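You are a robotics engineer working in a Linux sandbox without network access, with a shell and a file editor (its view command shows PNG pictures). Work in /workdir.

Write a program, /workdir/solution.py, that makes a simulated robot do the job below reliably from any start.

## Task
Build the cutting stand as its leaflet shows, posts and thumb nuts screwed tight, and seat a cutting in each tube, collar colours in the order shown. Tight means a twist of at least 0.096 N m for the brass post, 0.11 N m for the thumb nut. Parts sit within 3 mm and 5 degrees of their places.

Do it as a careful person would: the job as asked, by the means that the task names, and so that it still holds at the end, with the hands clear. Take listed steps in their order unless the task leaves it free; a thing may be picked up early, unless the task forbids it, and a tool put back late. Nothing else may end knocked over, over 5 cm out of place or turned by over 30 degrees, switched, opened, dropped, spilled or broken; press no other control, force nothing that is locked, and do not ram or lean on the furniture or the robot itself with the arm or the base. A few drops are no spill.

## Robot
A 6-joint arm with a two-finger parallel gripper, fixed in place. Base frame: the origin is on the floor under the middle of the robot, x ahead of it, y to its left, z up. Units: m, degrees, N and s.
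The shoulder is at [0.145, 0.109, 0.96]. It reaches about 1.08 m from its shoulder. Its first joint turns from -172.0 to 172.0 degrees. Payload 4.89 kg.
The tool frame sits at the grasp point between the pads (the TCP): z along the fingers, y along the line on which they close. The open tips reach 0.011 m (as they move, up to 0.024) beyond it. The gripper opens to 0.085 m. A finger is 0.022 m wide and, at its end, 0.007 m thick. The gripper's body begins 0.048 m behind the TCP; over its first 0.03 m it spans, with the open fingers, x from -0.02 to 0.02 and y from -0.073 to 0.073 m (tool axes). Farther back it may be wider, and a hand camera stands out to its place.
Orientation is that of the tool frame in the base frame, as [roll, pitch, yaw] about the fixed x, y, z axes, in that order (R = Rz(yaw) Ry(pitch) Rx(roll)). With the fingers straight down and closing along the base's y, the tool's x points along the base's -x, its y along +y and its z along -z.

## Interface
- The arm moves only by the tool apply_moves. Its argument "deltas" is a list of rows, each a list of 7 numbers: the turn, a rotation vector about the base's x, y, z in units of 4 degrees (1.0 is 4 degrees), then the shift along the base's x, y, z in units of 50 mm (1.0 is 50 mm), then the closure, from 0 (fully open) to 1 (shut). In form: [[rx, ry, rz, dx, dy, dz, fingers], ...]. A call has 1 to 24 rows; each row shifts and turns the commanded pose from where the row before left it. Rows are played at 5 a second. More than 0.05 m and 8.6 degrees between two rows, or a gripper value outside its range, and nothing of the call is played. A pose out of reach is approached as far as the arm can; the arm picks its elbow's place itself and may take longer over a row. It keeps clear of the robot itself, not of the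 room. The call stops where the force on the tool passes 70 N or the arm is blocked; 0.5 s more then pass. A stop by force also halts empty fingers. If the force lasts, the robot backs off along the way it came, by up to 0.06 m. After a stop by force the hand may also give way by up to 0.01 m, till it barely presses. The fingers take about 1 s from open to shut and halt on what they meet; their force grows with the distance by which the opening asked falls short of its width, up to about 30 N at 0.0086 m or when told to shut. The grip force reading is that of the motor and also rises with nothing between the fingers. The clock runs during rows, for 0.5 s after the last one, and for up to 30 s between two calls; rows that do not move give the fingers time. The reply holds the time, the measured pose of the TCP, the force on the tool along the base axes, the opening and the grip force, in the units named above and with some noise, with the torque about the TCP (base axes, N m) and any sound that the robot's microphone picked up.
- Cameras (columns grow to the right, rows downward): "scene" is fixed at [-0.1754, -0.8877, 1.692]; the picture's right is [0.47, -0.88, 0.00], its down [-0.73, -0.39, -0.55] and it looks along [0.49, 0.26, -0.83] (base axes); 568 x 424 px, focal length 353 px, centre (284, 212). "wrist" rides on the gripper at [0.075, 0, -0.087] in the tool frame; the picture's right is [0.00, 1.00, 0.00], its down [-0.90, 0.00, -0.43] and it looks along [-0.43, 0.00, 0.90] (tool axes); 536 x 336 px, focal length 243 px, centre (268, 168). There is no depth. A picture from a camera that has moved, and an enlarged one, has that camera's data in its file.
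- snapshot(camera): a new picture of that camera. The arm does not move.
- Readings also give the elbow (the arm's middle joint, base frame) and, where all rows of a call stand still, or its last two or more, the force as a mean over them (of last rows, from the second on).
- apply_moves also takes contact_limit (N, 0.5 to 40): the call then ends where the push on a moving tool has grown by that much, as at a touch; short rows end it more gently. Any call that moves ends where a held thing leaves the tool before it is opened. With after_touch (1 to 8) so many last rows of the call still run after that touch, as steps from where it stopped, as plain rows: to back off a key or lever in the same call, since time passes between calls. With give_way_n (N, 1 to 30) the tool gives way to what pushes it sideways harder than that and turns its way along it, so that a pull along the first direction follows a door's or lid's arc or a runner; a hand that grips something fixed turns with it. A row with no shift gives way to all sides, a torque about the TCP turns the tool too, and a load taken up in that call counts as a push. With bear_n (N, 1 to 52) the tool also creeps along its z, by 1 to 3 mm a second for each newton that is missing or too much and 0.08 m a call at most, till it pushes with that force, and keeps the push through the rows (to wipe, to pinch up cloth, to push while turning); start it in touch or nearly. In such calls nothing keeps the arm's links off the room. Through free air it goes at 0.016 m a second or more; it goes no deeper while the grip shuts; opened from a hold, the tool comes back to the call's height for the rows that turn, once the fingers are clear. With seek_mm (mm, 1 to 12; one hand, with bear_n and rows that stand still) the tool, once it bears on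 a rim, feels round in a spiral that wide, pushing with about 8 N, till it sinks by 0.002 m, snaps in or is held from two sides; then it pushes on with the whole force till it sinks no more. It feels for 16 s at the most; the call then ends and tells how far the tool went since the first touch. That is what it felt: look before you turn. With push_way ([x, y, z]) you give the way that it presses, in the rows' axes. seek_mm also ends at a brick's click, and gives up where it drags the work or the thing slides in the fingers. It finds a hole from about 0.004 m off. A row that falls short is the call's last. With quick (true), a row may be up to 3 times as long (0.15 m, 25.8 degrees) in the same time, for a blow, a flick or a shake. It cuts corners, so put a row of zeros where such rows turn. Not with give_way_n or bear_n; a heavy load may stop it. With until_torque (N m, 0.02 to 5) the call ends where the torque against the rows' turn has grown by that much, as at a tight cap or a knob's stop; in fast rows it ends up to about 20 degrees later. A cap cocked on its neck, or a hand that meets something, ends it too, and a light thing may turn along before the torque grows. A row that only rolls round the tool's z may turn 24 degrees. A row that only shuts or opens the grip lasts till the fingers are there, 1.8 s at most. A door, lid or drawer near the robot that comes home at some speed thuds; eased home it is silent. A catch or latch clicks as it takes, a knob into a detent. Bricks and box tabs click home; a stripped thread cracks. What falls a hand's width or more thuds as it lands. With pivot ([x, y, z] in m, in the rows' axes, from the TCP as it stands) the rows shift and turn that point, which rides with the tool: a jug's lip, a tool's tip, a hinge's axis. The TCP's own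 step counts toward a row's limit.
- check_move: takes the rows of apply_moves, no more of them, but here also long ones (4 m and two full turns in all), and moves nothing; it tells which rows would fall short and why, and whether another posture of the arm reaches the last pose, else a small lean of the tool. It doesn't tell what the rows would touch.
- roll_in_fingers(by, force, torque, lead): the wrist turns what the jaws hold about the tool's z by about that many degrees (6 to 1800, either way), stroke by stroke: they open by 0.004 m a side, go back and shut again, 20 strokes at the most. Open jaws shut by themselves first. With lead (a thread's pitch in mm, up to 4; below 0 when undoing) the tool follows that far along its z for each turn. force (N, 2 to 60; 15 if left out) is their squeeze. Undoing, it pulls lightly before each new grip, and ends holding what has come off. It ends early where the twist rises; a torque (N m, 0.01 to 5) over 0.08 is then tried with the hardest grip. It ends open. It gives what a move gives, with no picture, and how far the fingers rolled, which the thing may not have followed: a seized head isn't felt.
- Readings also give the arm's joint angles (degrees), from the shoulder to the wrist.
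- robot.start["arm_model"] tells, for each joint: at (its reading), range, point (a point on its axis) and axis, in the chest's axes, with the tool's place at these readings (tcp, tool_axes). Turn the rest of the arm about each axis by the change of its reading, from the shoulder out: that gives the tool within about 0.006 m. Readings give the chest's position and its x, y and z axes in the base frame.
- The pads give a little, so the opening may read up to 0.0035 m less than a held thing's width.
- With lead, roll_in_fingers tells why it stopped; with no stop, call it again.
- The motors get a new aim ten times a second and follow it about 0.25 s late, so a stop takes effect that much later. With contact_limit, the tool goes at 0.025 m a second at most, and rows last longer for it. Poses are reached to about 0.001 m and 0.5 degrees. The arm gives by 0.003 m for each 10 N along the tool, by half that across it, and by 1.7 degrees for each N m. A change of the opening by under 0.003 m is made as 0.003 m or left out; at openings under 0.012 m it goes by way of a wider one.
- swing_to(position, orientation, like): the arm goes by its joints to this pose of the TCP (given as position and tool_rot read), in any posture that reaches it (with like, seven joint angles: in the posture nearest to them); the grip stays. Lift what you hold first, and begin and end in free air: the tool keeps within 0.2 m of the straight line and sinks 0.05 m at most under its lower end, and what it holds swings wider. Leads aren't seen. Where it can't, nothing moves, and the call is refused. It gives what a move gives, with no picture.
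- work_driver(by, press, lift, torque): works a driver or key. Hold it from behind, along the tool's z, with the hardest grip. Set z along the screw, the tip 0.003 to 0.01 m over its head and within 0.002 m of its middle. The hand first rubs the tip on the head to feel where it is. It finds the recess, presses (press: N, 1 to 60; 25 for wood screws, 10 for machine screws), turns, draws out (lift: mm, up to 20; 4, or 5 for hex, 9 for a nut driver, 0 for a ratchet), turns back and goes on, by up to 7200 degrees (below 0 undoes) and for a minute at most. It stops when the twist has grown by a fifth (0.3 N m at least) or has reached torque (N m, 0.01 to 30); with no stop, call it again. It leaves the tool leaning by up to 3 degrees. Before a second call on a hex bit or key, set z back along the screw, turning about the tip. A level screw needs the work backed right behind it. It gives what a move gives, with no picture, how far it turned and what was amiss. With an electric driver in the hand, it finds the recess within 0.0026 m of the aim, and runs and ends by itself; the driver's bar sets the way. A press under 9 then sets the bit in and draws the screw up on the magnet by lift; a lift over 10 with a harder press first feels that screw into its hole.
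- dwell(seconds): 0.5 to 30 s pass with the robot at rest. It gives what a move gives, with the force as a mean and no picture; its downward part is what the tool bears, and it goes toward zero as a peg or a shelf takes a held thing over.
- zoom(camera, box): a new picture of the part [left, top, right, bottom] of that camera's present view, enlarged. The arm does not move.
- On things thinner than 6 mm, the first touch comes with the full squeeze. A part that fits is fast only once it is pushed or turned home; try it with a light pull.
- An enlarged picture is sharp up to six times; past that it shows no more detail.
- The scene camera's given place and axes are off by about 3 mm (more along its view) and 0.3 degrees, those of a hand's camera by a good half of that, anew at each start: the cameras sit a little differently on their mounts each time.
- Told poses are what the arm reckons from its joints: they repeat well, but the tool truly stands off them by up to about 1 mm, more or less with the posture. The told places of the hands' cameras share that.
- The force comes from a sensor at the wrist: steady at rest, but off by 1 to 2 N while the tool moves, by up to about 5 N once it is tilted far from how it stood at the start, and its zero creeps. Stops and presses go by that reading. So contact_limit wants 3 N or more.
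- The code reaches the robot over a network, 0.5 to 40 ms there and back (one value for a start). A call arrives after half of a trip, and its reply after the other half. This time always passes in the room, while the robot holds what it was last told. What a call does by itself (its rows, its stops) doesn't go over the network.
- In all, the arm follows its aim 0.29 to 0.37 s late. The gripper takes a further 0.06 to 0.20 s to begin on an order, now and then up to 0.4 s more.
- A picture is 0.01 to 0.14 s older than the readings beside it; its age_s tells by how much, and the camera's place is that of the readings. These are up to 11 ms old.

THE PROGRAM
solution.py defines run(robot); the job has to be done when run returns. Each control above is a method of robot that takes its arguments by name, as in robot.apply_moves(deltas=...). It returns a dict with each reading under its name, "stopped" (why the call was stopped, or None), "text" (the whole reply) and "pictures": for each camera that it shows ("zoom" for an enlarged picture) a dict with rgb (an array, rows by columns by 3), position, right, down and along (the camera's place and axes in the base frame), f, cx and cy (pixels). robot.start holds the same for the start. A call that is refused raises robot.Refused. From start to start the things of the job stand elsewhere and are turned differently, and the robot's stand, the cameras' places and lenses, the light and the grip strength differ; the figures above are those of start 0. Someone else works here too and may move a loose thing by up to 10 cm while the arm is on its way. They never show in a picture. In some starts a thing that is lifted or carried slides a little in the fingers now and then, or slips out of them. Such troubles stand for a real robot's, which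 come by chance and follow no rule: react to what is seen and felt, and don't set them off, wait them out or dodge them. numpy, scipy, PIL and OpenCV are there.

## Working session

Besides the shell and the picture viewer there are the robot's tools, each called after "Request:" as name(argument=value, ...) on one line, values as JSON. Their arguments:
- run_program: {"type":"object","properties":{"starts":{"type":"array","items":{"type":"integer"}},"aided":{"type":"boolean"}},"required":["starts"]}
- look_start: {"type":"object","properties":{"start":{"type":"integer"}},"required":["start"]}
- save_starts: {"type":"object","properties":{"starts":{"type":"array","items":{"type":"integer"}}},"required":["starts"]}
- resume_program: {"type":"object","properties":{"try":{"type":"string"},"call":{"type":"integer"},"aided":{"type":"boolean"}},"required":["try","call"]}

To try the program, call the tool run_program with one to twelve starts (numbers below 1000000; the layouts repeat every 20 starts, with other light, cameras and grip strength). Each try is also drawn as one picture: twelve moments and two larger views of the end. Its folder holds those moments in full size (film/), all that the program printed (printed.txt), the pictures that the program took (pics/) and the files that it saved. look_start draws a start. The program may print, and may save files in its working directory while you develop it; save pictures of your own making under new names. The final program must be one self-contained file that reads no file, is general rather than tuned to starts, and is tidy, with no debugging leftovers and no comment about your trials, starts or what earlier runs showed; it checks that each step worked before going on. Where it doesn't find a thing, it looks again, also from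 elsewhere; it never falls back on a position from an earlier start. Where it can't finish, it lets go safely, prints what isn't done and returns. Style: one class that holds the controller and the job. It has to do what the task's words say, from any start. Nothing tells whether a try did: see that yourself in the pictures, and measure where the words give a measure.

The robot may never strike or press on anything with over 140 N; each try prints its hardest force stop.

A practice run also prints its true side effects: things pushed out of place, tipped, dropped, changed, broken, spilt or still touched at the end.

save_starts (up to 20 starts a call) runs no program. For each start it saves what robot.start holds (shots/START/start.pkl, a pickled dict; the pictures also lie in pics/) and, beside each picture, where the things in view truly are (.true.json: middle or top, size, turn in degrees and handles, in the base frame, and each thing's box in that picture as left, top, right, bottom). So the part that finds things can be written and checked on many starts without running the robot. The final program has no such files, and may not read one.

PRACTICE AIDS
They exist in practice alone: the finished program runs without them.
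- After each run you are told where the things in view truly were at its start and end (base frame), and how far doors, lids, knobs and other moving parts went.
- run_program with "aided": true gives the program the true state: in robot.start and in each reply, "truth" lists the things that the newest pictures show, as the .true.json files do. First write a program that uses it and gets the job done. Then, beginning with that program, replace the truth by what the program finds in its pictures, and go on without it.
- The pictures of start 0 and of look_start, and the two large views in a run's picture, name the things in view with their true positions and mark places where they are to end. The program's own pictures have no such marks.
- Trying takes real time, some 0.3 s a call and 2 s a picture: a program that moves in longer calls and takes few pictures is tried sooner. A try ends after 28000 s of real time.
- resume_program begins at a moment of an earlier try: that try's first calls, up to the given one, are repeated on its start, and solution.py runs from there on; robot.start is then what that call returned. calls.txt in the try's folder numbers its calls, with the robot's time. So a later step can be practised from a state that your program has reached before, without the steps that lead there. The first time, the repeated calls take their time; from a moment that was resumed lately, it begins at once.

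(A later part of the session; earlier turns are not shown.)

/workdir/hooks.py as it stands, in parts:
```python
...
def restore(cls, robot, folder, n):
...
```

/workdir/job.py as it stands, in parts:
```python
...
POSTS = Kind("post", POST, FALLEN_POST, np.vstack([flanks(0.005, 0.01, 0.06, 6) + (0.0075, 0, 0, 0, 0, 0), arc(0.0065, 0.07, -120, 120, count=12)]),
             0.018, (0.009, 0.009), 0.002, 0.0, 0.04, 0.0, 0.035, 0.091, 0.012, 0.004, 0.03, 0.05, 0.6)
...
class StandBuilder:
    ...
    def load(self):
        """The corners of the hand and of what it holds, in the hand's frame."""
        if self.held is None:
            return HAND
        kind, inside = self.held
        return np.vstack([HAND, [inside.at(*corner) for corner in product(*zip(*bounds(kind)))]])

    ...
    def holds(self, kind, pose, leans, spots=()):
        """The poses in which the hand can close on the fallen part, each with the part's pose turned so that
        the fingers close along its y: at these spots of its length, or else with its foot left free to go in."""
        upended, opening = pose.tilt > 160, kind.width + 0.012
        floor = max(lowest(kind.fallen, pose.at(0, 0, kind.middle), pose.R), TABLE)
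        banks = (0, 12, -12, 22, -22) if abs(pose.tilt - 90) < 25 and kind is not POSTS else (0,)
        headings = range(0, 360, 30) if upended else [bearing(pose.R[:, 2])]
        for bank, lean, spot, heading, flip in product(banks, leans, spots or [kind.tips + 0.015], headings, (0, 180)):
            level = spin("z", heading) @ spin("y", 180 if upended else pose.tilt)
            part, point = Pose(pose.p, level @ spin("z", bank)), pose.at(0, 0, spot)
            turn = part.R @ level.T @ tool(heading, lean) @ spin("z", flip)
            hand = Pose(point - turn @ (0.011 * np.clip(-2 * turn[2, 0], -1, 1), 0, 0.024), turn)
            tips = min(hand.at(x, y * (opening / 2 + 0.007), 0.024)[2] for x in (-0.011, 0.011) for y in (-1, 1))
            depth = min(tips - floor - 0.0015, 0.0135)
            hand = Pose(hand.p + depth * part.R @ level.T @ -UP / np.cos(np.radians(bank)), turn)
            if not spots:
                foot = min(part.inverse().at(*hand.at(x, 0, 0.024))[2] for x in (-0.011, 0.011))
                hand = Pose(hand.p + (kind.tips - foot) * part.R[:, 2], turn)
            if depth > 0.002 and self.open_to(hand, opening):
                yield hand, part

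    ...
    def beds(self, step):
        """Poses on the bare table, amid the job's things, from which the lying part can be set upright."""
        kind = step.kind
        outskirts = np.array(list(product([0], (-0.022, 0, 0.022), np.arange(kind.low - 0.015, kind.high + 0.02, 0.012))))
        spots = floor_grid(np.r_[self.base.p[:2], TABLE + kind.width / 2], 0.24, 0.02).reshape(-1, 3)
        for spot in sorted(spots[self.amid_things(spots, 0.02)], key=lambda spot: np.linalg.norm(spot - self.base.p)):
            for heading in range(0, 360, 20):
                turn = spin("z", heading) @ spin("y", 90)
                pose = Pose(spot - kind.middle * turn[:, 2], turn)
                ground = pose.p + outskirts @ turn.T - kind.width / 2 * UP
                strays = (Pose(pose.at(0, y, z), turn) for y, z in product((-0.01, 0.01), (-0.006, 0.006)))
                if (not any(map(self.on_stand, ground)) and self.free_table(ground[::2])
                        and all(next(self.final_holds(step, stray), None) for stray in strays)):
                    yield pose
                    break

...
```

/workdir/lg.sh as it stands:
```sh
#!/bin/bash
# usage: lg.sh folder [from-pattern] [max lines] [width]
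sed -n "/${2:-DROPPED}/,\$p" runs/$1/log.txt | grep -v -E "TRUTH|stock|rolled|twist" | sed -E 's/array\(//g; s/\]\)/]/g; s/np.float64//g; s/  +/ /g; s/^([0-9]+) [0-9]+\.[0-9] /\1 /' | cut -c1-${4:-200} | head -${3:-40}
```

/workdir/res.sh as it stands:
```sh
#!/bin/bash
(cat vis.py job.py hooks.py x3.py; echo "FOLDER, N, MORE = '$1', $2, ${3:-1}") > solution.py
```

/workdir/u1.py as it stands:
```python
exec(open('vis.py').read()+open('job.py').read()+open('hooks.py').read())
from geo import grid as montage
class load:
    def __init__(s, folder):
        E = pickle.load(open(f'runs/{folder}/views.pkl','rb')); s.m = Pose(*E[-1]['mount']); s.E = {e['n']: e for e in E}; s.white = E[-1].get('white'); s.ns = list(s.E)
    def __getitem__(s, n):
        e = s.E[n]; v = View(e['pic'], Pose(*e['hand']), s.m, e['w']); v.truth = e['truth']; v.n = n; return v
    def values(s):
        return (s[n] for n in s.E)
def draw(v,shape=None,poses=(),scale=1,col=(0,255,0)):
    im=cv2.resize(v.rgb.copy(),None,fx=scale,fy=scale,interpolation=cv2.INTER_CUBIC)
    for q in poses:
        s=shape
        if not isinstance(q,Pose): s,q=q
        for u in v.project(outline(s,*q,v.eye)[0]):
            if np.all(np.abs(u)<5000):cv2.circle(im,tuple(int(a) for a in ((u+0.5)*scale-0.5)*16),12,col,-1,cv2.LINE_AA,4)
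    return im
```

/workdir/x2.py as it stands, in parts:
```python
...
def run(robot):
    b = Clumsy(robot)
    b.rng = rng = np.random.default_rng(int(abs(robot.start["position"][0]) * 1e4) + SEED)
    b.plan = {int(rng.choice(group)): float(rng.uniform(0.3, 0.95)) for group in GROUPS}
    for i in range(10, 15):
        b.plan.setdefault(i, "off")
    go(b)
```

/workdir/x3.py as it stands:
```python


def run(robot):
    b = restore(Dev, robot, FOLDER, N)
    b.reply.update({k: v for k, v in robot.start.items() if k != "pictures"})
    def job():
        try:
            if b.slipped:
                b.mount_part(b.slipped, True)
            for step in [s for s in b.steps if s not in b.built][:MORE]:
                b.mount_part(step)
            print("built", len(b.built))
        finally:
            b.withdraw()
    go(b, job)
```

```bash
cd /workdir && python - <<'E'
s=open('job.py').read()
def rep(a,b,n=1):
    global s
    assert s.count(a)==n,(a,s.count(a))
    s=s.replace(a,b)
rep("if abs(pose.tilt - 90) < 25 and kind is not POSTS else (0,)","if spots and abs(pose.tilt - 90) < 25 and kind is not POSTS else (0,)")
rep("product((-0.01, 0.01), (-0.006, 0.006))","product((-0.005, 0.005), (-0.005, 0.005))")
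open('job.py','w').write(s)
E
cat > v4.py <<'E'
exec(open('u1.py').read())
for f in sys.argv[1:]:
    S=pickle.load(open(f'runs/{f}/states.pkl','rb')); out=[]
    for nb in (1,4,7,11,14):
        ns=[n for n,s in S.items() if len(s['built'])==nb]
        if not ns: continue
        b=restore(Dev,None,f,ns[0]); step=b.steps[nb]
        t=time.time(); beds=list(islice(b.beds(step),4))
        out.append(f"{step.kind.name[:4]}:{len(beds)}({time.time()-t:.0f}s)")
    print(f,*out,flush=True)
E
(python v4.py 025_start12{1,2,3,4,5,6} > o1.txt &  python v4.py 025_start12{7,8,9} 025_start13{0,1} > o2.txt; wait); cat o1.txt o2.txt
```

```text
025_start121 post:4(1s) thum:4(1s) tube:4(2s) cutt:4(2s) cutt:4(2s)
025_start122 post:4(1s) thum:4(1s) tube:4(1s) cutt:4(1s) cutt:4(1s)
025_start123 post:4(1s) thum:4(1s) tube:4(1s) cutt:4(1s) cutt:4(1s)
025_start124 post:4(0s) thum:4(0s) tube:4(1s) cutt:4(1s) cutt:4(1s)
025_start125 post:4(0s) thum:4(1s) tube:4(1s) cutt:4(1s) cutt:4(1s)
025_start126 post:4(1s) thum:4(1s) tube:4(1s) cutt:4(1s)
025_start127 post:4(1s) thum:4(1s) tube:4(1s) cutt:4(1s) cutt:4(1s)
025_start128 post:4(0s) thum:4(1s) tube:4(1s) cutt:4(1s) cutt:4(2s)
025_start129 post:4(1s) thum:4(0s) tube:4(1s) cutt:4(1s) cutt:4(1s)
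025_start130 post:4(1s) thum:4(1s) tube:4(1s) cutt:4(1s) cutt:4(2s)
025_start131 post:4(0s) thum:4(0s) tube:4(1s) cutt:4(1s) cutt:4(1s)
```

```bash
cd /workdir && ./res.sh 025_start126 336 0
```

```text
(no output)
```

Request:
resume_program(try="025_start126", call=336, aided=true)

```text
start 126: the program ran to its end; ended at 1235 s after 80 calls; force stops 0; side effects: none; picture: runs/028_start126/film.png
truly, at the start (base frame, m): stand base middle [0.307, -0.727, 0.767], turned -145.0 degrees; tube rail middle [0.018, -0.944, 0.788], turned -45.0 degrees; glass tube middle [0.366, -0.408, 0.826], turned -134.0 degrees; pothos cutting middle [0.577, -0.459, 0.844], turned -44.0 degrees; glass tube middle [0.411, -0.452, 0.826], turned -134.0 degrees; inch plant cutting middle [0.444, -0.329, 0.843], turned -44.0 degrees; glass tube middle [0.455, -0.495, 0.826], turned -134.0 degrees; mint cutting middle [0.621, -0.502, 0.839], turned -44.0 degrees; glass tube middle [0.499, -0.538, 0.826], turned -134.0 degrees; coleus cutting middle [0.488, -0.372, 0.842], turned -44.0 degrees; glass tube middle [0.544, -0.581, 0.826], turned -134.0 degrees; pilea cutting middle [0.534, -0.414, 0.84], turned -44.0 degrees; brass post middle [0.085, -0.82, 0.819], turned -135.0 degrees; brass post middle [0.148, -0.884, 0.819], turned -135.0 degrees; thumb nut middle [0.013, -0.829, 0.782], turned -135.0 degrees; thumb nut middle [0.076, -0.892, 0.782], turned -135.0 degrees
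truly, at the end (base frame, m): stand base middle [0.307, -0.727, 0.767], turned -145.0 degrees; tube rail middle [0.308, -0.728, 0.848], turned -145.0 degrees; glass tube middle [0.389, -0.671, 0.816], turned 134.0 degrees; pothos cutting middle [0.389, -0.671, 0.864], turned -145.0 degrees; glass tube middle [0.347, -0.698, 0.816], turned 135.0 degrees; inch plant cutting middle [0.348, -0.698, 0.863], turned -64.0 degrees; glass tube middle [0.307, -0.727, 0.817], turned 134.0 degrees; mint cutting middle [0.621, -0.502, 0.839], turned -44.0 degrees; glass tube middle [0.267, -0.756, 0.816], turned 131.0 degrees; coleus cutting middle [0.488, -0.372, 0.842], turned -44.0 degrees; glass tube middle [0.225, -0.785, 0.816], turned 131.0 degrees; pilea cutting middle [0.534, -0.414, 0.84], turned -44.0 degrees; brass post middle [0.422, -0.646, 0.818], turned -101.0 degrees; brass post middle [0.191, -0.808, 0.818], turned -106.0 degrees; thumb nut middle [0.422, -0.646, 0.862], turned -99.0 degrees; thumb nut middle [0.191, -0.808, 0.862], turned -102.0 degrees
built 12
415 calls 1234.9 s 40 cpu
```

```bash
cd /workdir && ./lg.sh 028_start126 "STATE" 50 170
```

```text
336 STATE 11 
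336 STATE 11 slipped
344 sighted [((0.58), [ 0.471, -0.449, 0.788], 83), ((0.28), [ 0.462, -0.445, 0.807], 42), ((0.25), [ 0.469, -0.443, 0.775], 93), ((0.23), [ 0.186, -0.316, 0.797], 26), (
353 examined cutting 0.693 [ 0.471 -0.4507 0.7902] yaw -46.0 tilt 77.5 way -52 ERR [-1.2 -0.3 1.6] tyaw -129.0 ttilt 78
353 bed cutting [ 0.2717 -0.6456 0.765 ] -160.000 17.294
360 grip cutting 0.017 0.000 [-0.5, 0.8, -0.2]
361 missed cutting [ 0.4642 -0.4508 0.8175] [-0.6, 0.9, -0.1] [-0.1, -0.07, -0.06]
370 examined cutting 0.673 [ 0.4736 -0.4511 0.7888] yaw -45.9 tilt 78.2 way -52 ERR [-1.6 -0.7 0.4] tyaw -128.0 ttilt 79
370 bed cutting [ 0.2717 -0.6456 0.765 ] -160.000 21.441
 ! 378 apply_moves {'stopped': 'stopped in row 1: the held thing left the tool; the commanded pose is '} [0.465, -0.4537, 0.8151] [-1.0, 0.3, -0.1] 0.0208
379 grip cutting 0.019 3.400 [-1.3, 0.5, -0.2]
394 examined cutting 0.639 [ 0.267 -0.6424 0.7651] yaw -165.1 tilt 88.6 way -165 ERR [-0.2 0.4 0.9] tyaw 105.0 ttilt 90
394 final hold cutting 45.000
401 grip cutting 0.020 4.900 [-0.8, 1.1, 2.7]
404 stand 0.793 [ 0.3063 -0.7278 0.7723] yaw -144.6 tilt 0.0 ERR [-0.7 -0.8 0.3] tyaw -145.0 ttilt 0
405 held cutting 0.291 0.330 [0.1 1. 0.1] 0.000 - [ 0.3015 -0.7204 0.9936] yaw -54.9 tilt 43.9 way -55 ERR [ 0.4 -1.3 -0.6] tyaw -76.0 ttilt 46 w 0.02
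407 held cutting 0.381 0.417 [0.1 0.8 0.1] 0.000 - [ 0.3469 -0.6982 0.9579] yaw -55.4 tilt 0.2 ERR [ 0.4 -1. -0.2] tyaw -71.0 ttilt 3 w 0.02
410 lowered cutting 0 [-0.0004 -0. 0.0002] [-1.2, -0.1, -1.1] True
413 placed cutting 0.701 [ 0.347 -0.6995 0.8693] yaw -145.0 tilt 0.0 ERR [-1. -1.5 -0.7] tyaw -64.0 ttilt 0 [-0. -0.6 0. ]
```

```bash
cd /workdir && for d in runs/0{1,2}*_start*; do [ -f $d/log.txt ] && ! grep -q DROPPED $d/log.txt && grep -m1 -E "SLIPPED" $d/log.txt | sed -E "s|^|${d#runs/} |; s/  +/ /g" | cut -c1-90; done
```

```text
013_start61 219 850.0 SLIPPED tube [ 0.514 -0.4279 1.0055]
022_start102 228 844.8 SLIPPED tube [ 0.466 -0.4728 1.0039]
022_start109 243 914.0 SLIPPED tube [ 0.5977 -0.4287 1.0055]
022_start111 48 89.4 SLIPPED post [ 0.5494 -0.4794 0.9557]
025_start123 65 231.0 SLIPPED post [ 0.1474 -0.813 0.8686]
025_start126 334 1029.6 SLIPPED cutting [ 0.397 -0.461 1.0325]
025_start129 76 262.7 SLIPPED post [ 0.4371 -0.6575 0.9985]
026_start126 363 1104.5 SLIPPED again
027_start126 429 1279.2 SLIPPED again
```

```bash
cd /workdir && cp vis.py vis_028.py && cp job.py job_028.py && python - <<'E'
s=open('x2.py').read()
s=s.replace('''    for i in range(10, 15):
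        b.plan.setdefault(i, "off")
''','')
open('x2.py','w').write(s)
E
(cat vis.py job.py hooks.py x2.py; echo 'SEED, GROUPS = 0, [(0,2,2,3,3,4,4),(5,6,7,8,9),(10,11,12,13,14)]') > solution.py
```

```text
(no output)
```

Request:
run_program(starts=[132,133,134,135,136,137,138,139], aided=true)

```text
start 132: the program ran to its end; ended at 1393 s after 470 calls; force stops 0; side effects: cs tube on the floor; picture: runs/029_start132/film.png
truly, at the start (base frame, m): stand base middle [0.417, -0.627, 0.767], turned -136.0 degrees; tube rail middle [0.124, -0.838, 0.788], turned -45.0 degrees; glass tube middle [0.46, -0.306, 0.826], turned -132.0 degrees; pothos cutting middle [0.672, -0.348, 0.844], turned -42.0 degrees; glass tube middle [0.506, -0.347, 0.826], turned -132.0 degrees; inch plant cutting middle [0.534, -0.223, 0.843], turned -42.0 degrees; glass tube middle [0.552, -0.389, 0.826], turned -132.0 degrees; mint cutting middle [0.718, -0.389, 0.839], turned -42.0 degrees; glass tube middle [0.598, -0.43, 0.826], turned -132.0 degrees; coleus cutting middle [0.58, -0.265, 0.842], turned -42.0 degrees; glass tube middle [0.644, -0.471, 0.826], turned -132.0 degrees; pilea cutting middle [0.627, -0.305, 0.84], turned -42.0 degrees; brass post middle [0.191, -0.714, 0.819], turned -135.0 degrees; brass post middle [0.255, -0.778, 0.819], turned -135.0 degrees; thumb nut middle [0.119, -0.723, 0.782], turned -135.0 degrees; thumb nut middle [0.182, -0.786, 0.782], turned -135.0 degrees
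truly, at the end (base frame, m): stand base middle [0.417, -0.626, 0.767], turned -136.0 degrees; tube rail middle [0.418, -0.627, 0.848], turned -136.0 degrees; glass tube middle [0.489, -0.557, 0.816], turned 130.0 degrees; pothos cutting middle [0.672, -0.348, 0.844], turned -42.0 degrees; glass tube middle [0.454, -0.592, 0.816], turned 130.0 degrees; inch plant cutting middle [0.534, -0.223, 0.843], turned -42.0 degrees; glass tube middle [0.417, -0.626, 0.816], turned 130.0 degrees; mint cutting middle [0.718, -0.389, 0.839], turned -42.0 degrees; coleus cutting middle [0.58, -0.264, 0.842], turned -42.0 degrees; glass tube middle [0.381, -0.661, 0.817], turned 132.0 degrees; pilea cutting middle [0.627, -0.304, 0.84], turned -42.0 degrees; brass post middle [0.518, -0.528, 0.818], turned -100.0 degrees; brass post middle [0.315, -0.724, 0.818], turned -100.0 degrees; thumb nut middle [0.518, -0.528, 0.862], turned -101.0 degrees; thumb nut middle [0.315, -0.724, 0.862], turned -118.0 degrees; rail tray middle [0.166, -0.795, 0.766], turned -135.0 degrees
Not finished: the tube at +100 mm could not be picked up. Not done: tube at +100 mm, yellow cutting at -100 mm, white cutting at -50 mm, red cutting at +0 mm, blue cutting at +50 mm, orange cutting at +100 mm.
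469 calls 1392.6 s 210 cpu

start 133: the program ran to its end; ended at 1985 s after 601 calls; force stops 0; side effects: none; picture: runs/029_start133/film.png
truly, at the start (base frame, m): stand base middle [0.4, -0.677, 0.767], turned -134.0 degrees; tube rail middle [0.113, -0.908, 0.788], turned -45.0 degrees; glass tube middle [0.459, -0.386, 0.826], turned -130.0 degrees; pothos cutting middle [0.672, -0.422, 0.844], turned -40.0 degrees; glass tube middle [0.506, -0.426, 0.826], turned -130.0 degrees; inch plant cutting middle [0.531, -0.301, 0.843], turned -40.0 degrees; glass tube middle [0.553, -0.466, 0.826], turned -130.0 degrees; mint cutting middle [0.719, -0.462, 0.839], turned -40.0 degrees; glass tube middle [0.6, -0.507, 0.826], turned -130.0 degrees; coleus cutting middle [0.578, -0.342, 0.842], turned -40.0 degrees; glass tube middle [0.648, -0.547, 0.826], turned -130.0 degrees; pilea cutting middle [0.626, -0.38, 0.84], turned -40.0 degrees; brass post middle [0.18, -0.784, 0.819], turned -135.0 degrees; brass post middle [0.243, -0.847, 0.819], turned -135.0 degrees; thumb nut middle [0.107, -0.793, 0.782], turned -135.0 degrees; thumb nut middle [0.171, -0.856, 0.782], turned -135.0 degrees
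truly, at the end (base frame, m): stand base middle [0.4, -0.677, 0.767], turned -133.0 degrees; tube rail middle [0.401, -0.677, 0.848], turned -134.0 degrees; glass tube middle [0.459, -0.386, 0.826], turned -130.0 degrees; pothos cutting middle [0.672, -0.422, 0.844], turned -40.0 degrees; glass tube middle [0.506, -0.426, 0.826], turned -130.0 degrees; inch plant cutting middle [0.531, -0.301, 0.843], turned -40.0 degrees; glass tube middle [0.553, -0.466, 0.826], turned -130.0 degrees; mint cutting middle [0.719, -0.462, 0.839], turned -40.0 degrees; glass tube middle [0.6, -0.507, 0.826], turned -130.0 degrees; coleus cutting middle [0.578, -0.342, 0.842], turned -40.0 degrees; glass tube middle [0.648, -0.547, 0.826], turned -130.0 degrees; pilea cutting middle [0.626, -0.38, 0.84], turned -40.0 degrees; brass post middle [0.497, -0.575, 0.818], turned -97.0 degrees; brass post middle [0.303, -0.78, 0.818], turned -100.0 degrees; thumb nut middle [0.412, -0.572, 0.758], turned -137.0 degrees; thumb nut middle [0.497, -0.575, 0.862], turned -96.0 degrees
Not finished: the thumb nut at +141 mm does not go into its place. Not done: thumb nut at +141 mm, tube at -100 mm, tube at -50 mm, tube at +0 mm, tube at +50 mm, tube at +100 mm, yellow cutting at -100 mm, white cutting at -50 mm, red cutting at +0 mm, blue cutting at +50 mm, orange cutting at +100 mm.
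600 calls 1985.0 s 118 cpu

start 134: the program ran to its end; ended at 963 s after 294 calls; force stops 0; side effects: cs nut on the floor; picture: runs/029_start134/film.png
truly, at the start (base frame, m): stand base middle [0.413, -0.676, 0.767], turned -3.0 degrees; tube rail middle [0.124, -0.909, 0.788], turned -45.0 degrees; glass tube middle [0.478, -0.367, 0.826], turned -136.0 degrees; pothos cutting middle [0.687, -0.423, 0.844], turned -46.0 degrees; glass tube middle [0.521, -0.411, 0.826], turned -136.0 degrees; inch plant cutting middle [0.558, -0.289, 0.843], turned -46.0 degrees; glass tube middle [0.564, -0.456, 0.826], turned -136.0 degrees; mint cutting middle [0.73, -0.468, 0.839], turned -46.0 degrees; glass tube middle [0.608, -0.5, 0.826], turned -136.0 degrees; coleus cutting middle [0.601, -0.334, 0.842], turned -46.0 degrees; glass tube middle [0.651, -0.545, 0.826], turned -136.0 degrees; pilea cutting middle [0.646, -0.377, 0.84], turned -46.0 degrees; brass post middle [0.191, -0.785, 0.819], turned -135.0 degrees; brass post middle [0.255, -0.849, 0.819], turned -135.0 degrees; thumb nut middle [0.119, -0.793, 0.782], turned -135.0 degrees; thumb nut middle [0.182, -0.857, 0.782], turned -135.0 degrees
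truly, at the end (base frame, m): stand base middle [0.413, -0.675, 0.767], turned -3.0 degrees; tube rail middle [0.412, -0.675, 0.848], turned -3.0 degrees; glass tube middle [0.478, -0.367, 0.826], turned -136.0 degrees; pothos cutting middle [0.687, -0.423, 0.844], turned -46.0 degrees; glass tube middle [0.521, -0.411, 0.826], turned -136.0 degrees; inch plant cutting middle [0.558, -0.289, 0.843], turned -46.0 degrees; glass tube middle [0.564, -0.456, 0.826], turned -136.0 degrees; mint cutting middle [0.73, -0.468, 0.839], turned -46.0 degrees; glass tube middle [0.608, -0.5, 0.826], turned -136.0 degrees; coleus cutting middle [0.601, -0.334, 0.842], turned -46.0 degrees; glass tube middle [0.651, -0.545, 0.826], turned -136.0 degrees; pilea cutting middle [0.646, -0.377, 0.84], turned -46.0 degrees; brass post middle [0.272, -0.668, 0.818], turned -57.0 degrees; brass post middle [0.554, -0.682, 0.818], turned 30.0 degrees; thumb nut middle [0.272, -0.668, 0.862], turned -62.0 degrees; rail tray middle [0.166, -0.866, 0.766], turned -135.0 degrees
Not finished: the thumb nut at +141 mm could not be picked up. Not done: thumb nut at +141 mm, tube at -100 mm, tube at -50 mm, tube at +0 mm, tube at +50 mm, tube at +100 mm, yellow cutting at -100 mm, white cutting at -50 mm, red cutting at +0 mm, blue cutting at +50 mm, orange cutting at +100 mm.
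293 calls 962.6 s 179 cpu

start 135: the program ran to its end; ended at 1483 s after 473 calls; force stops 0; side effects: none; picture: runs/029_start135/film.png
truly, at the start (base frame, m): stand base middle [0.322, -0.704, 0.767], turned -95.0 degrees; tube rail middle [0.018, -0.944, 0.788], turned -45.0 degrees; glass tube middle [0.351, -0.398, 0.826], turned -134.0 degrees; pothos cutting middle [0.562, -0.446, 0.844], turned -44.0 degrees; glass tube middle [0.396, -0.44, 0.826], turned -134.0 degrees; inch plant cutting middle [0.428, -0.317, 0.843], turned -44.0 degrees; glass tube middle [0.441, -0.483, 0.826], turned -134.0 degrees; mint cutting middle [0.607, -0.489, 0.839], turned -44.0 degrees; glass tube middle [0.486, -0.526, 0.826], turned -134.0 degrees; coleus cutting middle [0.473, -0.36, 0.842], turned -44.0 degrees; glass tube middle [0.531, -0.569, 0.826], turned -134.0 degrees; pilea cutting middle [0.519, -0.401, 0.84], turned -44.0 degrees; brass post middle [0.085, -0.82, 0.819], turned -135.0 degrees; brass post middle [0.148, -0.884, 0.819], turned -135.0 degrees; thumb nut middle [0.013, -0.829, 0.782], turned -135.0 degrees; thumb nut middle [0.076, -0.892, 0.782], turned -135.0 degrees
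truly, at the end (base frame, m): stand base middle [0.322, -0.703, 0.767], turned -95.0 degrees; tube rail middle [0.321, -0.703, 0.848], turned -95.0 degrees; glass tube middle [0.331, -0.603, 0.817], turned -175.0 degrees; pothos cutting middle [0.562, -0.446, 0.844], turned -44.0 degrees; glass tube middle [0.326, -0.654, 0.817], turned -175.0 degrees; inch plant cutting middle [0.428, -0.317, 0.843], turned -44.0 degrees; glass tube middle [0.321, -0.703, 0.816], turned -176.0 degrees; mint cutting middle [0.607, -0.488, 0.839], turned -44.0 degrees; glass tube middle [0.385, -0.559, 0.777], turned 2.0 degrees; coleus cutting middle [0.473, -0.36, 0.842], turned -44.0 degrees; glass tube middle [0.317, -0.752, 0.816], turned -177.0 degrees; pilea cutting middle [0.519, -0.401, 0.84], turned -44.0 degrees; brass post middle [0.334, -0.563, 0.818], turned -52.0 degrees; brass post middle [0.31, -0.844, 0.818], turned -55.0 degrees; thumb nut middle [0.334, -0.563, 0.862], turned -50.0 degrees; thumb nut middle [0.31, -0.844, 0.862], turned -55.0 degrees
Not finished: the tube at +100 mm could not be picked up. Not done: tube at +100 mm, yellow cutting at -100 mm, white cutting at -50 mm, red cutting at +0 mm, blue cutting at +50 mm, orange cutting at +100 mm.
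472 calls 1483.3 s 247 cpu

start 136: the program ran to its end; ended at 1606 s after 587 calls; force stops 0; side effects: none; picture: runs/029_start136/film.png
truly, at the start (base frame, m): stand base middle [0.426, -0.545, 0.767], turned -133.0 degrees; tube rail middle [0.124, -0.767, 0.788], turned -45.0 degrees; glass tube middle [0.467, -0.248, 0.826], turned -135.0 degrees; pothos cutting middle [0.677, -0.301, 0.844], turned -45.0 degrees; glass tube middle [0.511, -0.292, 0.826], turned -135.0 degrees; inch plant cutting middle [0.546, -0.17, 0.843], turned -45.0 degrees; glass tube middle [0.555, -0.336, 0.826], turned -135.0 degrees; mint cutting middle [0.721, -0.345, 0.839], turned -45.0 degrees; glass tube middle [0.599, -0.38, 0.826], turned -135.0 degrees; coleus cutting middle [0.59, -0.214, 0.842], turned -45.0 degrees; glass tube middle [0.643, -0.424, 0.826], turned -135.0 degrees; pilea cutting middle [0.635, -0.256, 0.84], turned -45.0 degrees; brass post middle [0.191, -0.643, 0.819], turned -135.0 degrees; brass post middle [0.255, -0.707, 0.819], turned -135.0 degrees; thumb nut middle [0.119, -0.652, 0.782], turned -135.0 degrees; thumb nut middle [0.182, -0.716, 0.782], turned -135.0 degrees
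truly, at the end (base frame, m): stand base middle [0.426, -0.544, 0.767], turned -133.0 degrees; tube rail middle [0.427, -0.545, 0.848], turned -132.0 degrees; glass tube middle [0.495, -0.471, 0.816], turned 124.0 degrees; pothos cutting middle [0.495, -0.471, 0.864], turned 122.0 degrees; glass tube middle [0.46, -0.508, 0.816], turned 125.0 degrees; inch plant cutting middle [0.461, -0.509, 0.863], turned -122.0 degrees; glass tube middle [0.427, -0.546, 0.816], turned 126.0 degrees; mint cutting middle [0.427, -0.546, 0.859], turned -133.0 degrees; glass tube middle [0.392, -0.581, 0.816], turned 59.0 degrees; coleus cutting middle [0.394, -0.582, 0.862], turned -132.0 degrees; glass tube middle [0.358, -0.618, 0.816], turned 128.0 degrees; pilea cutting middle [0.361, -0.62, 0.86], turned -132.0 degrees; brass post middle [0.522, -0.44, 0.818], turned -99.0 degrees; brass post middle [0.331, -0.648, 0.818], turned -102.0 degrees; thumb nut middle [0.522, -0.44, 0.862], turned -95.0 degrees; thumb nut middle [0.331, -0.648, 0.862], turned -98.0 degrees
The stand is built and the five cuttings are seated.
586 calls 1605.8 s 120 cpu

start 137: the program ran to its end; ended at 831 s after 231 calls; force stops 0; side effects: none; picture: runs/029_start137/film.png
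truly, at the start (base frame, m): stand base middle [0.335, -0.535, 0.767], turned -140.0 degrees; tube rail middle [0.042, -0.767, 0.788], turned -44.0 degrees; glass tube middle [0.4, -0.245, 0.826], turned -135.0 degrees; pothos cutting middle [0.61, -0.3, 0.844], turned -45.0 degrees; glass tube middle [0.444, -0.29, 0.826], turned -135.0 degrees; inch plant cutting middle [0.479, -0.167, 0.843], turned -45.0 degrees; glass tube middle [0.487, -0.334, 0.826], turned -135.0 degrees; mint cutting middle [0.653, -0.344, 0.839], turned -45.0 degrees; glass tube middle [0.531, -0.378, 0.826], turned -135.0 degrees; coleus cutting middle [0.523, -0.211, 0.842], turned -45.0 degrees; glass tube middle [0.575, -0.422, 0.826], turned -135.0 degrees; pilea cutting middle [0.568, -0.254, 0.84], turned -45.0 degrees; brass post middle [0.107, -0.643, 0.819], turned -134.0 degrees; brass post middle [0.172, -0.706, 0.819], turned -134.0 degrees; thumb nut middle [0.035, -0.652, 0.782], turned -134.0 degrees; thumb nut middle [0.1, -0.715, 0.782], turned -134.0 degrees
truly, at the end (base frame, m): stand base middle [0.335, -0.535, 0.767], turned -140.0 degrees; tube rail middle [0.336, -0.534, 0.848], turned -140.0 degrees; glass tube middle [0.4, -0.245, 0.826], turned -135.0 degrees; pothos cutting middle [0.61, -0.3, 0.844], turned -45.0 degrees; glass tube middle [0.444, -0.29, 0.826], turned -135.0 degrees; inch plant cutting middle [0.479, -0.167, 0.843], turned -45.0 degrees; glass tube middle [0.487, -0.334, 0.826], turned -135.0 degrees; mint cutting middle [0.653, -0.344, 0.839], turned -45.0 degrees; glass tube middle [0.531, -0.378, 0.826], turned -135.0 degrees; coleus cutting middle [0.523, -0.211, 0.842], turned -45.0 degrees; glass tube middle [0.575, -0.422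, 0.826], turned -135.0 degrees; pilea cutting middle [0.568, -0.254, 0.84], turned -45.0 degrees; brass post middle [0.443, -0.444, 0.818], turned -102.0 degrees; brass post middle [0.227, -0.626, 0.818], turned -103.0 degrees; thumb nut middle [0.035, -0.652, 0.782], turned -134.0 degrees; thumb nut middle [0.443, -0.444, 0.862], turned -94.0 degrees
Not finished: the thumb nut at +141 mm could not be picked up. Not done: thumb nut at +141 mm, tube at -100 mm, tube at -50 mm, tube at +0 mm, tube at +50 mm, tube at +100 mm, yellow cutting at -100 mm, white cutting at -50 mm, red cutting at +0 mm, blue cutting at +50 mm, orange cutting at +100 mm.
230 calls 830.7 s 131 cpu

start 138: the program ran to its end; ended at 1681 s after 598 calls; force stops 0; side effects: none; picture: runs/029_start138/film.png
truly, at the start (base frame, m): stand base middle [0.341, -0.543, 0.767], turned -147.0 degrees; tube rail middle [0.053, -0.767, 0.788], turned -45.0 degrees; glass tube middle [0.393, -0.241, 0.826], turned -133.0 degrees; pothos cutting middle [0.605, -0.286, 0.844], turned -43.0 degrees; glass tube middle [0.439, -0.283, 0.826], turned -133.0 degrees; inch plant cutting middle [0.468, -0.16, 0.843], turned -43.0 degrees; glass tube middle [0.484, -0.325, 0.826], turned -133.0 degrees; mint cutting middle [0.65, -0.328, 0.839], turned -43.0 degrees; glass tube middle [0.53, -0.367, 0.826], turned -133.0 degrees; coleus cutting middle [0.514, -0.202, 0.842], turned -43.0 degrees; glass tube middle [0.575, -0.409, 0.826], turned -133.0 degrees; pilea cutting middle [0.561, -0.242, 0.84], turned -43.0 degrees; brass post middle [0.12, -0.643, 0.819], turned -135.0 degrees; brass post middle [0.184, -0.707, 0.819], turned -135.0 degrees; thumb nut middle [0.048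, -0.652, 0.782], turned -135.0 degrees; thumb nut middle [0.112, -0.716, 0.782], turned -135.0 degrees
truly, at the end (base frame, m): stand base middle [0.341, -0.542, 0.767], turned -147.0 degrees; tube rail middle [0.341, -0.543, 0.848], turned -147.0 degrees; glass tube middle [0.257, -0.597, 0.816], turned -91.0 degrees; pothos cutting middle [0.426, -0.49, 0.864], turned -147.0 degrees; glass tube middle [0.426, -0.489, 0.816], turned 117.0 degrees; inch plant cutting middle [0.384, -0.517, 0.863], turned -147.0 degrees; glass tube middle [0.383, -0.516, 0.816], turned 118.0 degrees; mint cutting middle [0.341, -0.544, 0.859], turned -147.0 degrees; glass tube middle [0.341, -0.543, 0.816], turned 118.0 degrees; coleus cutting middle [0.3, -0.569, 0.862], turned -47.0 degrees; glass tube middle [0.299, -0.57, 0.816], turned 119.0 degrees; pilea cutting middle [0.259, -0.6, 0.86], turned -147.0 degrees; brass post middle [0.222, -0.618, 0.818], turned -112.0 degrees; thumb nut middle [0.459, -0.466, 0.862], turned -102.0 degrees; thumb nut middle [0.222, -0.618, 0.862], turned -108.0 degrees; cutting tray middle [0.525, -0.281, 0.799], turned -133.0 degrees
The stand is built and the five cuttings are seated.
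597 calls 1680.9 s 207 cpu

start 139: the program ran to its end; ended at 1589 s after 520 calls; force stops 0; side effects: none; picture: runs/029_start139/film.png
truly, at the start (base frame, m): stand base middle [0.397, -0.805, 0.767], turned -119.0 degrees; tube rail middle [0.088, -1.015, 0.788], turned -45.0 degrees; glass tube middle [0.431, -0.459, 0.826], turned -135.0 degrees; pothos cutting middle [0.641, -0.512, 0.844], turned -45.0 degrees; glass tube middle [0.475, -0.503, 0.826], turned -135.0 degrees; inch plant cutting middle [0.509, -0.38, 0.843], turned -45.0 degrees; glass tube middle [0.519, -0.546, 0.826], turned -135.0 degrees; mint cutting middle [0.685, -0.555, 0.839], turned -45.0 degrees; glass tube middle [0.562, -0.59, 0.826], turned -135.0 degrees; coleus cutting middle [0.553, -0.424, 0.842], turned -45.0 degrees; glass tube middle [0.606, -0.634, 0.826], turned -135.0 degrees; pilea cutting middle [0.598, -0.466, 0.84], turned -45.0 degrees; brass post middle [0.156, -0.891, 0.819], turned -135.0 degrees; brass post middle [0.219, -0.955, 0.819], turned -135.0 degrees; thumb nut middle [0.083, -0.899, 0.782], turned -135.0 degrees; thumb nut middle [0.147, -0.963, 0.782], turned -135.0 degrees
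truly, at the end (base frame, m): stand base middle [0.365, -0.772, 0.767], turned -133.0 degrees; tube rail middle [0.365, -0.772, 0.848], turned -133.0 degrees; glass tube middle [0.431, -0.459, 0.826], turned -135.0 degrees; pothos cutting middle [0.641, -0.512, 0.844], turned -45.0 degrees; glass tube middle [0.475, -0.503, 0.826], turned -135.0 degrees; inch plant cutting middle [0.509, -0.38, 0.843], turned -45.0 degrees; glass tube middle [0.519, -0.546, 0.826], turned -135.0 degrees; mint cutting middle [0.685, -0.555, 0.839], turned -45.0 degrees; glass tube middle [0.562, -0.59, 0.826], turned -135.0 degrees; coleus cutting middle [0.553, -0.424, 0.842], turned -45.0 degrees; glass tube middle [0.606, -0.634, 0.826], turned -135.0 degrees; pilea cutting middle [0.598, -0.466, 0.84], turned -45.0 degrees; brass post middle [0.462, -0.669, 0.818], turned -95.0 degrees; brass post middle [0.268, -0.874, 0.818], turned -98.0 degrees; thumb nut middle [0.462, -0.669, 0.862], turned -96.0 degrees; thumb nut middle [0.168, -0.944, 0.782], turned 64.0 degrees
Not finished: the thumb nut at +141 mm does not go into its place. Not done: thumb nut at +141 mm, tube at -100 mm, tube at -50 mm, tube at +0 mm, tube at +50 mm, tube at +100 mm, yellow cutting at -100 mm, white cutting at -50 mm, red cutting at +0 mm, blue cutting at +50 mm, orange cutting at +100 mm.
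519 calls 1589.3 s 70 cpu
```

```bash
cd /workdir && ./lg.sh 029_start133 DROPPED 46 175; echo; ./lg.sh 029_start137 DROPPED 22 230
```

```text
133 DROPPED thumb nut 0.889 [ 0.4797 -0.5843 0.9628]
133 SLIPPED thumb nut [ 0.4797 -0.5843 0.9628]
133 STATE 3 slipped
135 lost thumb nut 0.000
135 SLIPPED thumb nut [ 0.4797 -0.5843 0.9628]
135 STATE 3 slipped
137 stand 0.898 [ 0.3993 -0.6777 0.772 ] yaw -133.4 tilt 0.0 ERR [-0.7 -0.7 0. ] tyaw -133.0 ttilt 0
141 placed thumb nut 0.000 [ 0.4965 -0.5731 0.854 ] yaw -133.6 tilt 0.0 ERR [ 84.5 -1.1 104. ] tyaw -128.0 ttilt 180 [0.4 2.2 0. ]
145 placed thumb nut 0.000 [ 0.4986 -0.5737 0.854 ] yaw -133.6 tilt 0.0 ERR [ 86.6 -1.7 104. ] tyaw -128.0 ttilt 180 [2.5 1.6 0. ]
147 placed thumb nut -0.000 [ 0.4953 -0.5746 0.854 ] yaw -133.6 tilt 0.0 ERR [ 83.3 -2.6 104. ] tyaw -128.0 ttilt 180 [-0.8 0.7 0. ]
152 placed thumb nut 0.000 [ 0.4941 -0.5727 0.854 ] yaw -133.6 tilt 0.0 ERR [ 82.1 -0.7 104. ] tyaw -128.0 ttilt 180 [-2. 2.6 0. ]
160 sighted [((0.77), [ 0.407, -0.573, 0.746], 26)]
168 examined thumb nut 0.666 [ 0.4114 -0.5677 0.7467] yaw -0.8 tilt 27.8 way -97 ERR [-1.1 0.6 -4.2] tyaw -128.0 ttilt 180
168 ends thumb nut [(-0.04466814310154413), (-0.18119136033884775)]
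182 close thumb nut 0.745 [ 0.1707 -0.8559 0.774 ] yaw 0.0 tilt 0.0 ERR [-0.3 0.1 0. ] tyaw -135.0 ttilt 0
184 over thumb nut 0.873 [ 0.1706 -0.8561 0.774 ] yaw 0.0 tilt 0.0 ERR [-0.4 -0.1 0. ] tyaw -135.0 ttilt 0
188 grip thumb nut 0.026 29.000 [0.5, -0.2, 0.4]
190 held thumb nut 0.897 0.897 [ 0.7 -0.1 0.1] -0.000 - [ 0.1703 -0.8552 0.8044] yaw -0.2 tilt 0.6 ERR [ 0.8 -0.6 -0.4] tyaw -135.0 ttilt 0 w 0.0256
192 stand 0.903 [ 0.3994 -0.6777 0.772 ] yaw -133.4 tilt 0.0 ERR [-0.6 -0.7 0. ] tyaw -133.0 ttilt 0
193 held thumb nut 0.772 0.773 [ 0.8 -0.1 0.1] -0.000 - [ 0.4046 -0.6827 0.9707] yaw 39.1 tilt 0.4 ERR [ 1.2 -0.7 0.3] tyaw -95.0 ttilt 0 w 0.0256
195 held thumb nut 0.899 0.898 [ 0.6 -0.1 0.2] -0.000 - [ 0.4965 -0.5752 0.8854] yaw 39.0 tilt 0.3 ERR [ 0.9 -1.2 -0.4] tyaw -95.0 ttilt 1 w 0.0256
200 lowered thumb nut 0 [-0.0002 0.0005 0.0061] [0.5, 0.3, 0.3] True
202 started 0.000 [-0.6, 0.9, -0.6] 139.900
210 placed thumb nut 0.868 [ 0.4964 -0.5755 0.854 ] yaw -133.6 tilt 0.0 ERR [-0.6 -0.5 0. ] tyaw -97.0 ttilt 0 [ 0.3 -0.2 0. ]
210 STATE 4 
222 sighted [((0.76), [ 0.409, -0.57 , 0.746], 5), ((0.49), [ 0.738, -0.48 , 0.793], 105), ((0.4), [ 0.489, -0.565, 0.871], 48)]
230 examined thumb nut 0.771 [ 0.4101 -0.5723 0.7663] yaw 180.0 tilt 176.7 way 3 ERR [-1.4 -0.3 0.3] tyaw -128.0 ttilt 180
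230 ends thumb nut [(0.11632914867720778), (0.18739541316947966)]
232 close thumb nut 0.768 [ 0.411 -0.5723 0.7453] yaw 0.0 tilt 0.0 ERR [-1. -0.3 -4.7] tyaw -128.0 ttilt 180
234 over thumb nut 0.734 [ 0.4112 -0.5724 0.7453] yaw 0.0 tilt 0.0 ERR [-0.8 -0.4 -4.7] tyaw -128.0 ttilt 180
239 grip thumb nut 0.026 29.000 [0.9, 0.0, 2.7]
241 held thumb nut 0.636 0.637 [-0. -0. -0.8] -0.000 - [ 0.4111 -0.5724 0.7756] yaw 0.0 tilt 0.0 ERR [ 0.2 -1. 4.4] tyaw -128.0 ttilt 180 w 0.0259
243 stand 0.848 [ 0.3998 -0.6771 0.772 ] yaw -133.6 tilt 0.0 ERR [-0.2 -0.1 0. ] tyaw -133.0 ttilt 0
244 held thumb nut 0.677 0.702 [ 0.1 -0. -0.9] 0.000 - [ 0.4045 -0.6829 0.97 ] yaw 14.4 tilt 0.1 ERR [-0.3 -1. 4. ] tyaw -114.0 ttilt 180 w 0.0259
246 held thumb nut 0.650 0.649 [ 0. -0. -0.9] -0.000 - [ 0.3014 -0.7799 0.885 ] yaw 14.9 tilt 0.2 ERR [ 0.5 -0.3 4. ] tyaw -113.0 ttilt 180 w 0.0259
249 lowered thumb nut 0 [-0. 0.0005 0.0053] [0.5, -0.3, 1.0] True
251 started 0.004 [0.8, -0.3, -0.3] 121.500
253 lowered thumb nut 1 [0.0006 0.0005 0.0054] [0.3, -0.1, 0.3] True
255 started 0.004 [0.5, -0.2, -0.5] 121.200
 ! 257 apply_moves {'the tool went since the first touch': '[0.0, 0.0, -0.0002]'} [0.3027, -0.7786, 0.8865] [2.4, -1.3, 7.3] 0.0259
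257 lowered thumb nut 2 [0.0011 0.0009 0.0049] [2.4, -1.3, 7.3] True
259 started 0.004 [0.5, 0.2, -0.2] 121.500
 ! 261 apply_moves {'the tool went since the first touch': '[-0.0045, 0.0047, -0.0014]'} [0.298, -0.7733, 0.8852] [0.2, 1.4, 6.7] 0.0256
261 lowered thumb nut 3 [-0.0036 0.0062 0.0036] [0.2, 1.4, 6.7] True
263 started 0.004 [0.3, 0.2, -0.3] 122.600
269 measured 2 [ 0.3998 -0.6772 0.772 ] yaw -133.6 tilt 0.0 ERR [-0.2 -0.2 0. ] tyaw -133.0 ttilt 0
```

```bash
cd /workdir && ./lg.sh 029_start139 DROPPED 44 170
```

```text
185 DROPPED thumb nut 0.683 [ 0.2541 -0.8845 0.965 ]
185 SLIPPED thumb nut [ 0.2541 -0.8845 0.965 ]
185 STATE 4 slipped
187 lost thumb nut 0.000
187 SLIPPED thumb nut [ 0.2541 -0.8845 0.965 ]
187 STATE 4 slipped
189 stand 0.883 [ 0.3652 -0.7716 0.7727] yaw -133.2 tilt 0.0 ERR [0.2 0.4 0.7] tyaw -133.0 ttilt 0
193 placed thumb nut -0.000 [ 0.2698 -0.8756 0.8547] yaw -133.2 tilt 0.0 ERR [99.8 85.4 80.7] tyaw 58.0 ttilt 180 [ 1.3 -0.9 0. ]
197 placed thumb nut 0.000 [ 0.2687 -0.8757 0.8547] yaw -133.2 tilt 0.0 ERR [98.7 85.3 80.7] tyaw 58.0 ttilt 180 [ 0.1 -0.9 0. ]
203 sighted [((0.78), [ 0.17 , -0.957, 0.786], 146), ((0.76), [ 0.165, -0.967, 0.772], 45)]
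209 examined thumb nut 0.780 [ 0.1699 -0.9609 0.7695] yaw -0.0 tilt 0.5 ERR [-0.1 0.2 -4.5] tyaw 58.0 ttilt 180
209 ends thumb nut [(0.283348679245527), (-0.2906844364057428)]
211 close thumb nut 0.675 [ 0.1703 -0.9608 0.7695] yaw 0.0 tilt 0.0 ERR [ 0.3 0.2 -4.5] tyaw 58.0 ttilt 180
213 over thumb nut 0.786 [ 0.1701 -0.9608 0.7695] yaw 0.0 tilt 0.0 ERR [ 0.1 0.2 -4.5] tyaw 58.0 ttilt 180
219 grip thumb nut 0.025 36.700 [1.1, -0.5, 1.2]
221 held thumb nut 0.731 0.729 [-0.4 0. -0.3] -0.000 - [ 0.1697 -0.9615 0.7993] yaw -0.1 tilt 0.3 ERR [ 0.3 -0.4 3.7] tyaw 58.0 ttilt 180 w 0.0255
223 stand 0.888 [ 0.3652 -0.7718 0.7727] yaw -133.2 tilt 0.0 ERR [0.2 0.2 0.7] tyaw -133.0 ttilt 0
224 held thumb nut 0.624 0.620 [-0.9 0. 0.2] -0.000 - [ 0.3698 -0.7768 0.9685] yaw 40.2 tilt 11.9 ERR [ 0.8 -0.6 3.7] tyaw 98.0 ttilt 168 w 0.0255
226 held thumb nut 0.760 0.760 [-0.6 0.1 -0.2] 0.000 - [ 0.2679 -0.8749 0.8854] yaw 40.1 tilt 0.1 ERR [ 0.9 -0. 3.4] tyaw 99.0 ttilt 180 w 0.0255
229 lowered thumb nut 0 [-0.0003 -0. 0.0042] [0.7, -0.9, 1.2] True
231 started 0.004 [0.3, -0.4, -1.0] 81.200
233 lowered thumb nut 1 [0. 0.0001 0.0043] [0.1, -0.4, 1.5] True
235 started 0.004 [0.6, 0.5, -1.0] 81.700
 ! 237 apply_moves {'the tool went since the first touch': '[0.0004, 0.0001, -0.0002]'} [0.2647, -0.8704, 0.8885] [1.0, -2.5, 7.0] 0.0255
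237 lowered thumb nut 2 [0. 0.0007 0.0039] [1.0, -2.5, 7.0] True
239 started 0.003 [0.5, 0.2, -1.1] 81.600
 ! 241 apply_moves {'the tool went since the first touch': '[-0.0049, -0.004, -0.0001]'} [0.2599, -0.8746, 0.8886] [3.0, -2.5, 7.4] 0.0255
241 lowered thumb nut 3 [-0.0048 -0.0035 0.004 ] [3.0, -2.5, 7.4] True
243 started 0.003 [-0.1, -0.2, -1.3] 82.000
249 measured 2 [ 0.3652 -0.7717 0.7727] yaw -133.1 tilt 0.0 ERR [0.2 0.3 0.7] tyaw -133.0 ttilt 0
251 stand 0.883 [ 0.365 -0.7719 0.7727] yaw -133.2 tilt 0.0 ERR [0. 0.1 0.7] tyaw -133.0 ttilt 0
252 held thumb nut 0.523 0.521 [-0.4 0. 0. ] 0.000 - [ 0.3691 -0.7769 0.9682] yaw 40.2 tilt 11.9 ERR [ 0.5 -0.5 4. ] tyaw 100.0 ttilt 166 w 0.0255
254 held thumb nut 0.701 0.697 [-0.2235 -0.0569 -0.2974] -0.000 - [ 0.269 -0.8748 0.8863] yaw 40.2 tilt 0.3 ERR [ 0.4 -0.6 4.7] tyaw 100.0 ttilt 178 w 0.0255
256 lowered thumb nut 0 [ 0.0004 -0.0005 0.004 ] [0.8, -0.6, 1.2] True
258 started 0.003 [0.1, 0.1, -1.2] 81.700
260 lowered thumb nut 1 [0.0005 0.0001 0.0041] [0.9, -0.2, 0.6] True
262 started 0.004 [0.5, -0.1, -1.3] 89.400
 ! 264 apply_moves {'the tool went since the first touch': '[0.0005, 0.0002, -0.0001]'} [0.2664, -0.8711, 0.8882] [1.5, -0.1, 7.7] 0.0255
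264 lowered thumb nut 2 [ 0.0015 -0.0002 0.0036] [1.5, -0.1, 7.7] True
266 started 0.003 [-0.4, 0.0, -1.6] 81.900
 ! 268 apply_moves {'the tool went since the first touch': '[-0.0047, -0.0041, -0.0001]'} [0.2616, -0.8744, 0.8881] [4.1, -2.7, 7.5] 0.0255
268 lowered thumb nut 3 [-0.0033 -0.0035 0.0035] [4.1, -2.7, 7.5] True
270 started 0.003 [0.3, 0.1, -1.9] 82.600
276 measured 2 [ 0.3652 -0.7718 0.7727] yaw -133.1 tilt 0.0 ERR [0.2 0.2 0.7] tyaw -133.0 ttilt 0
```

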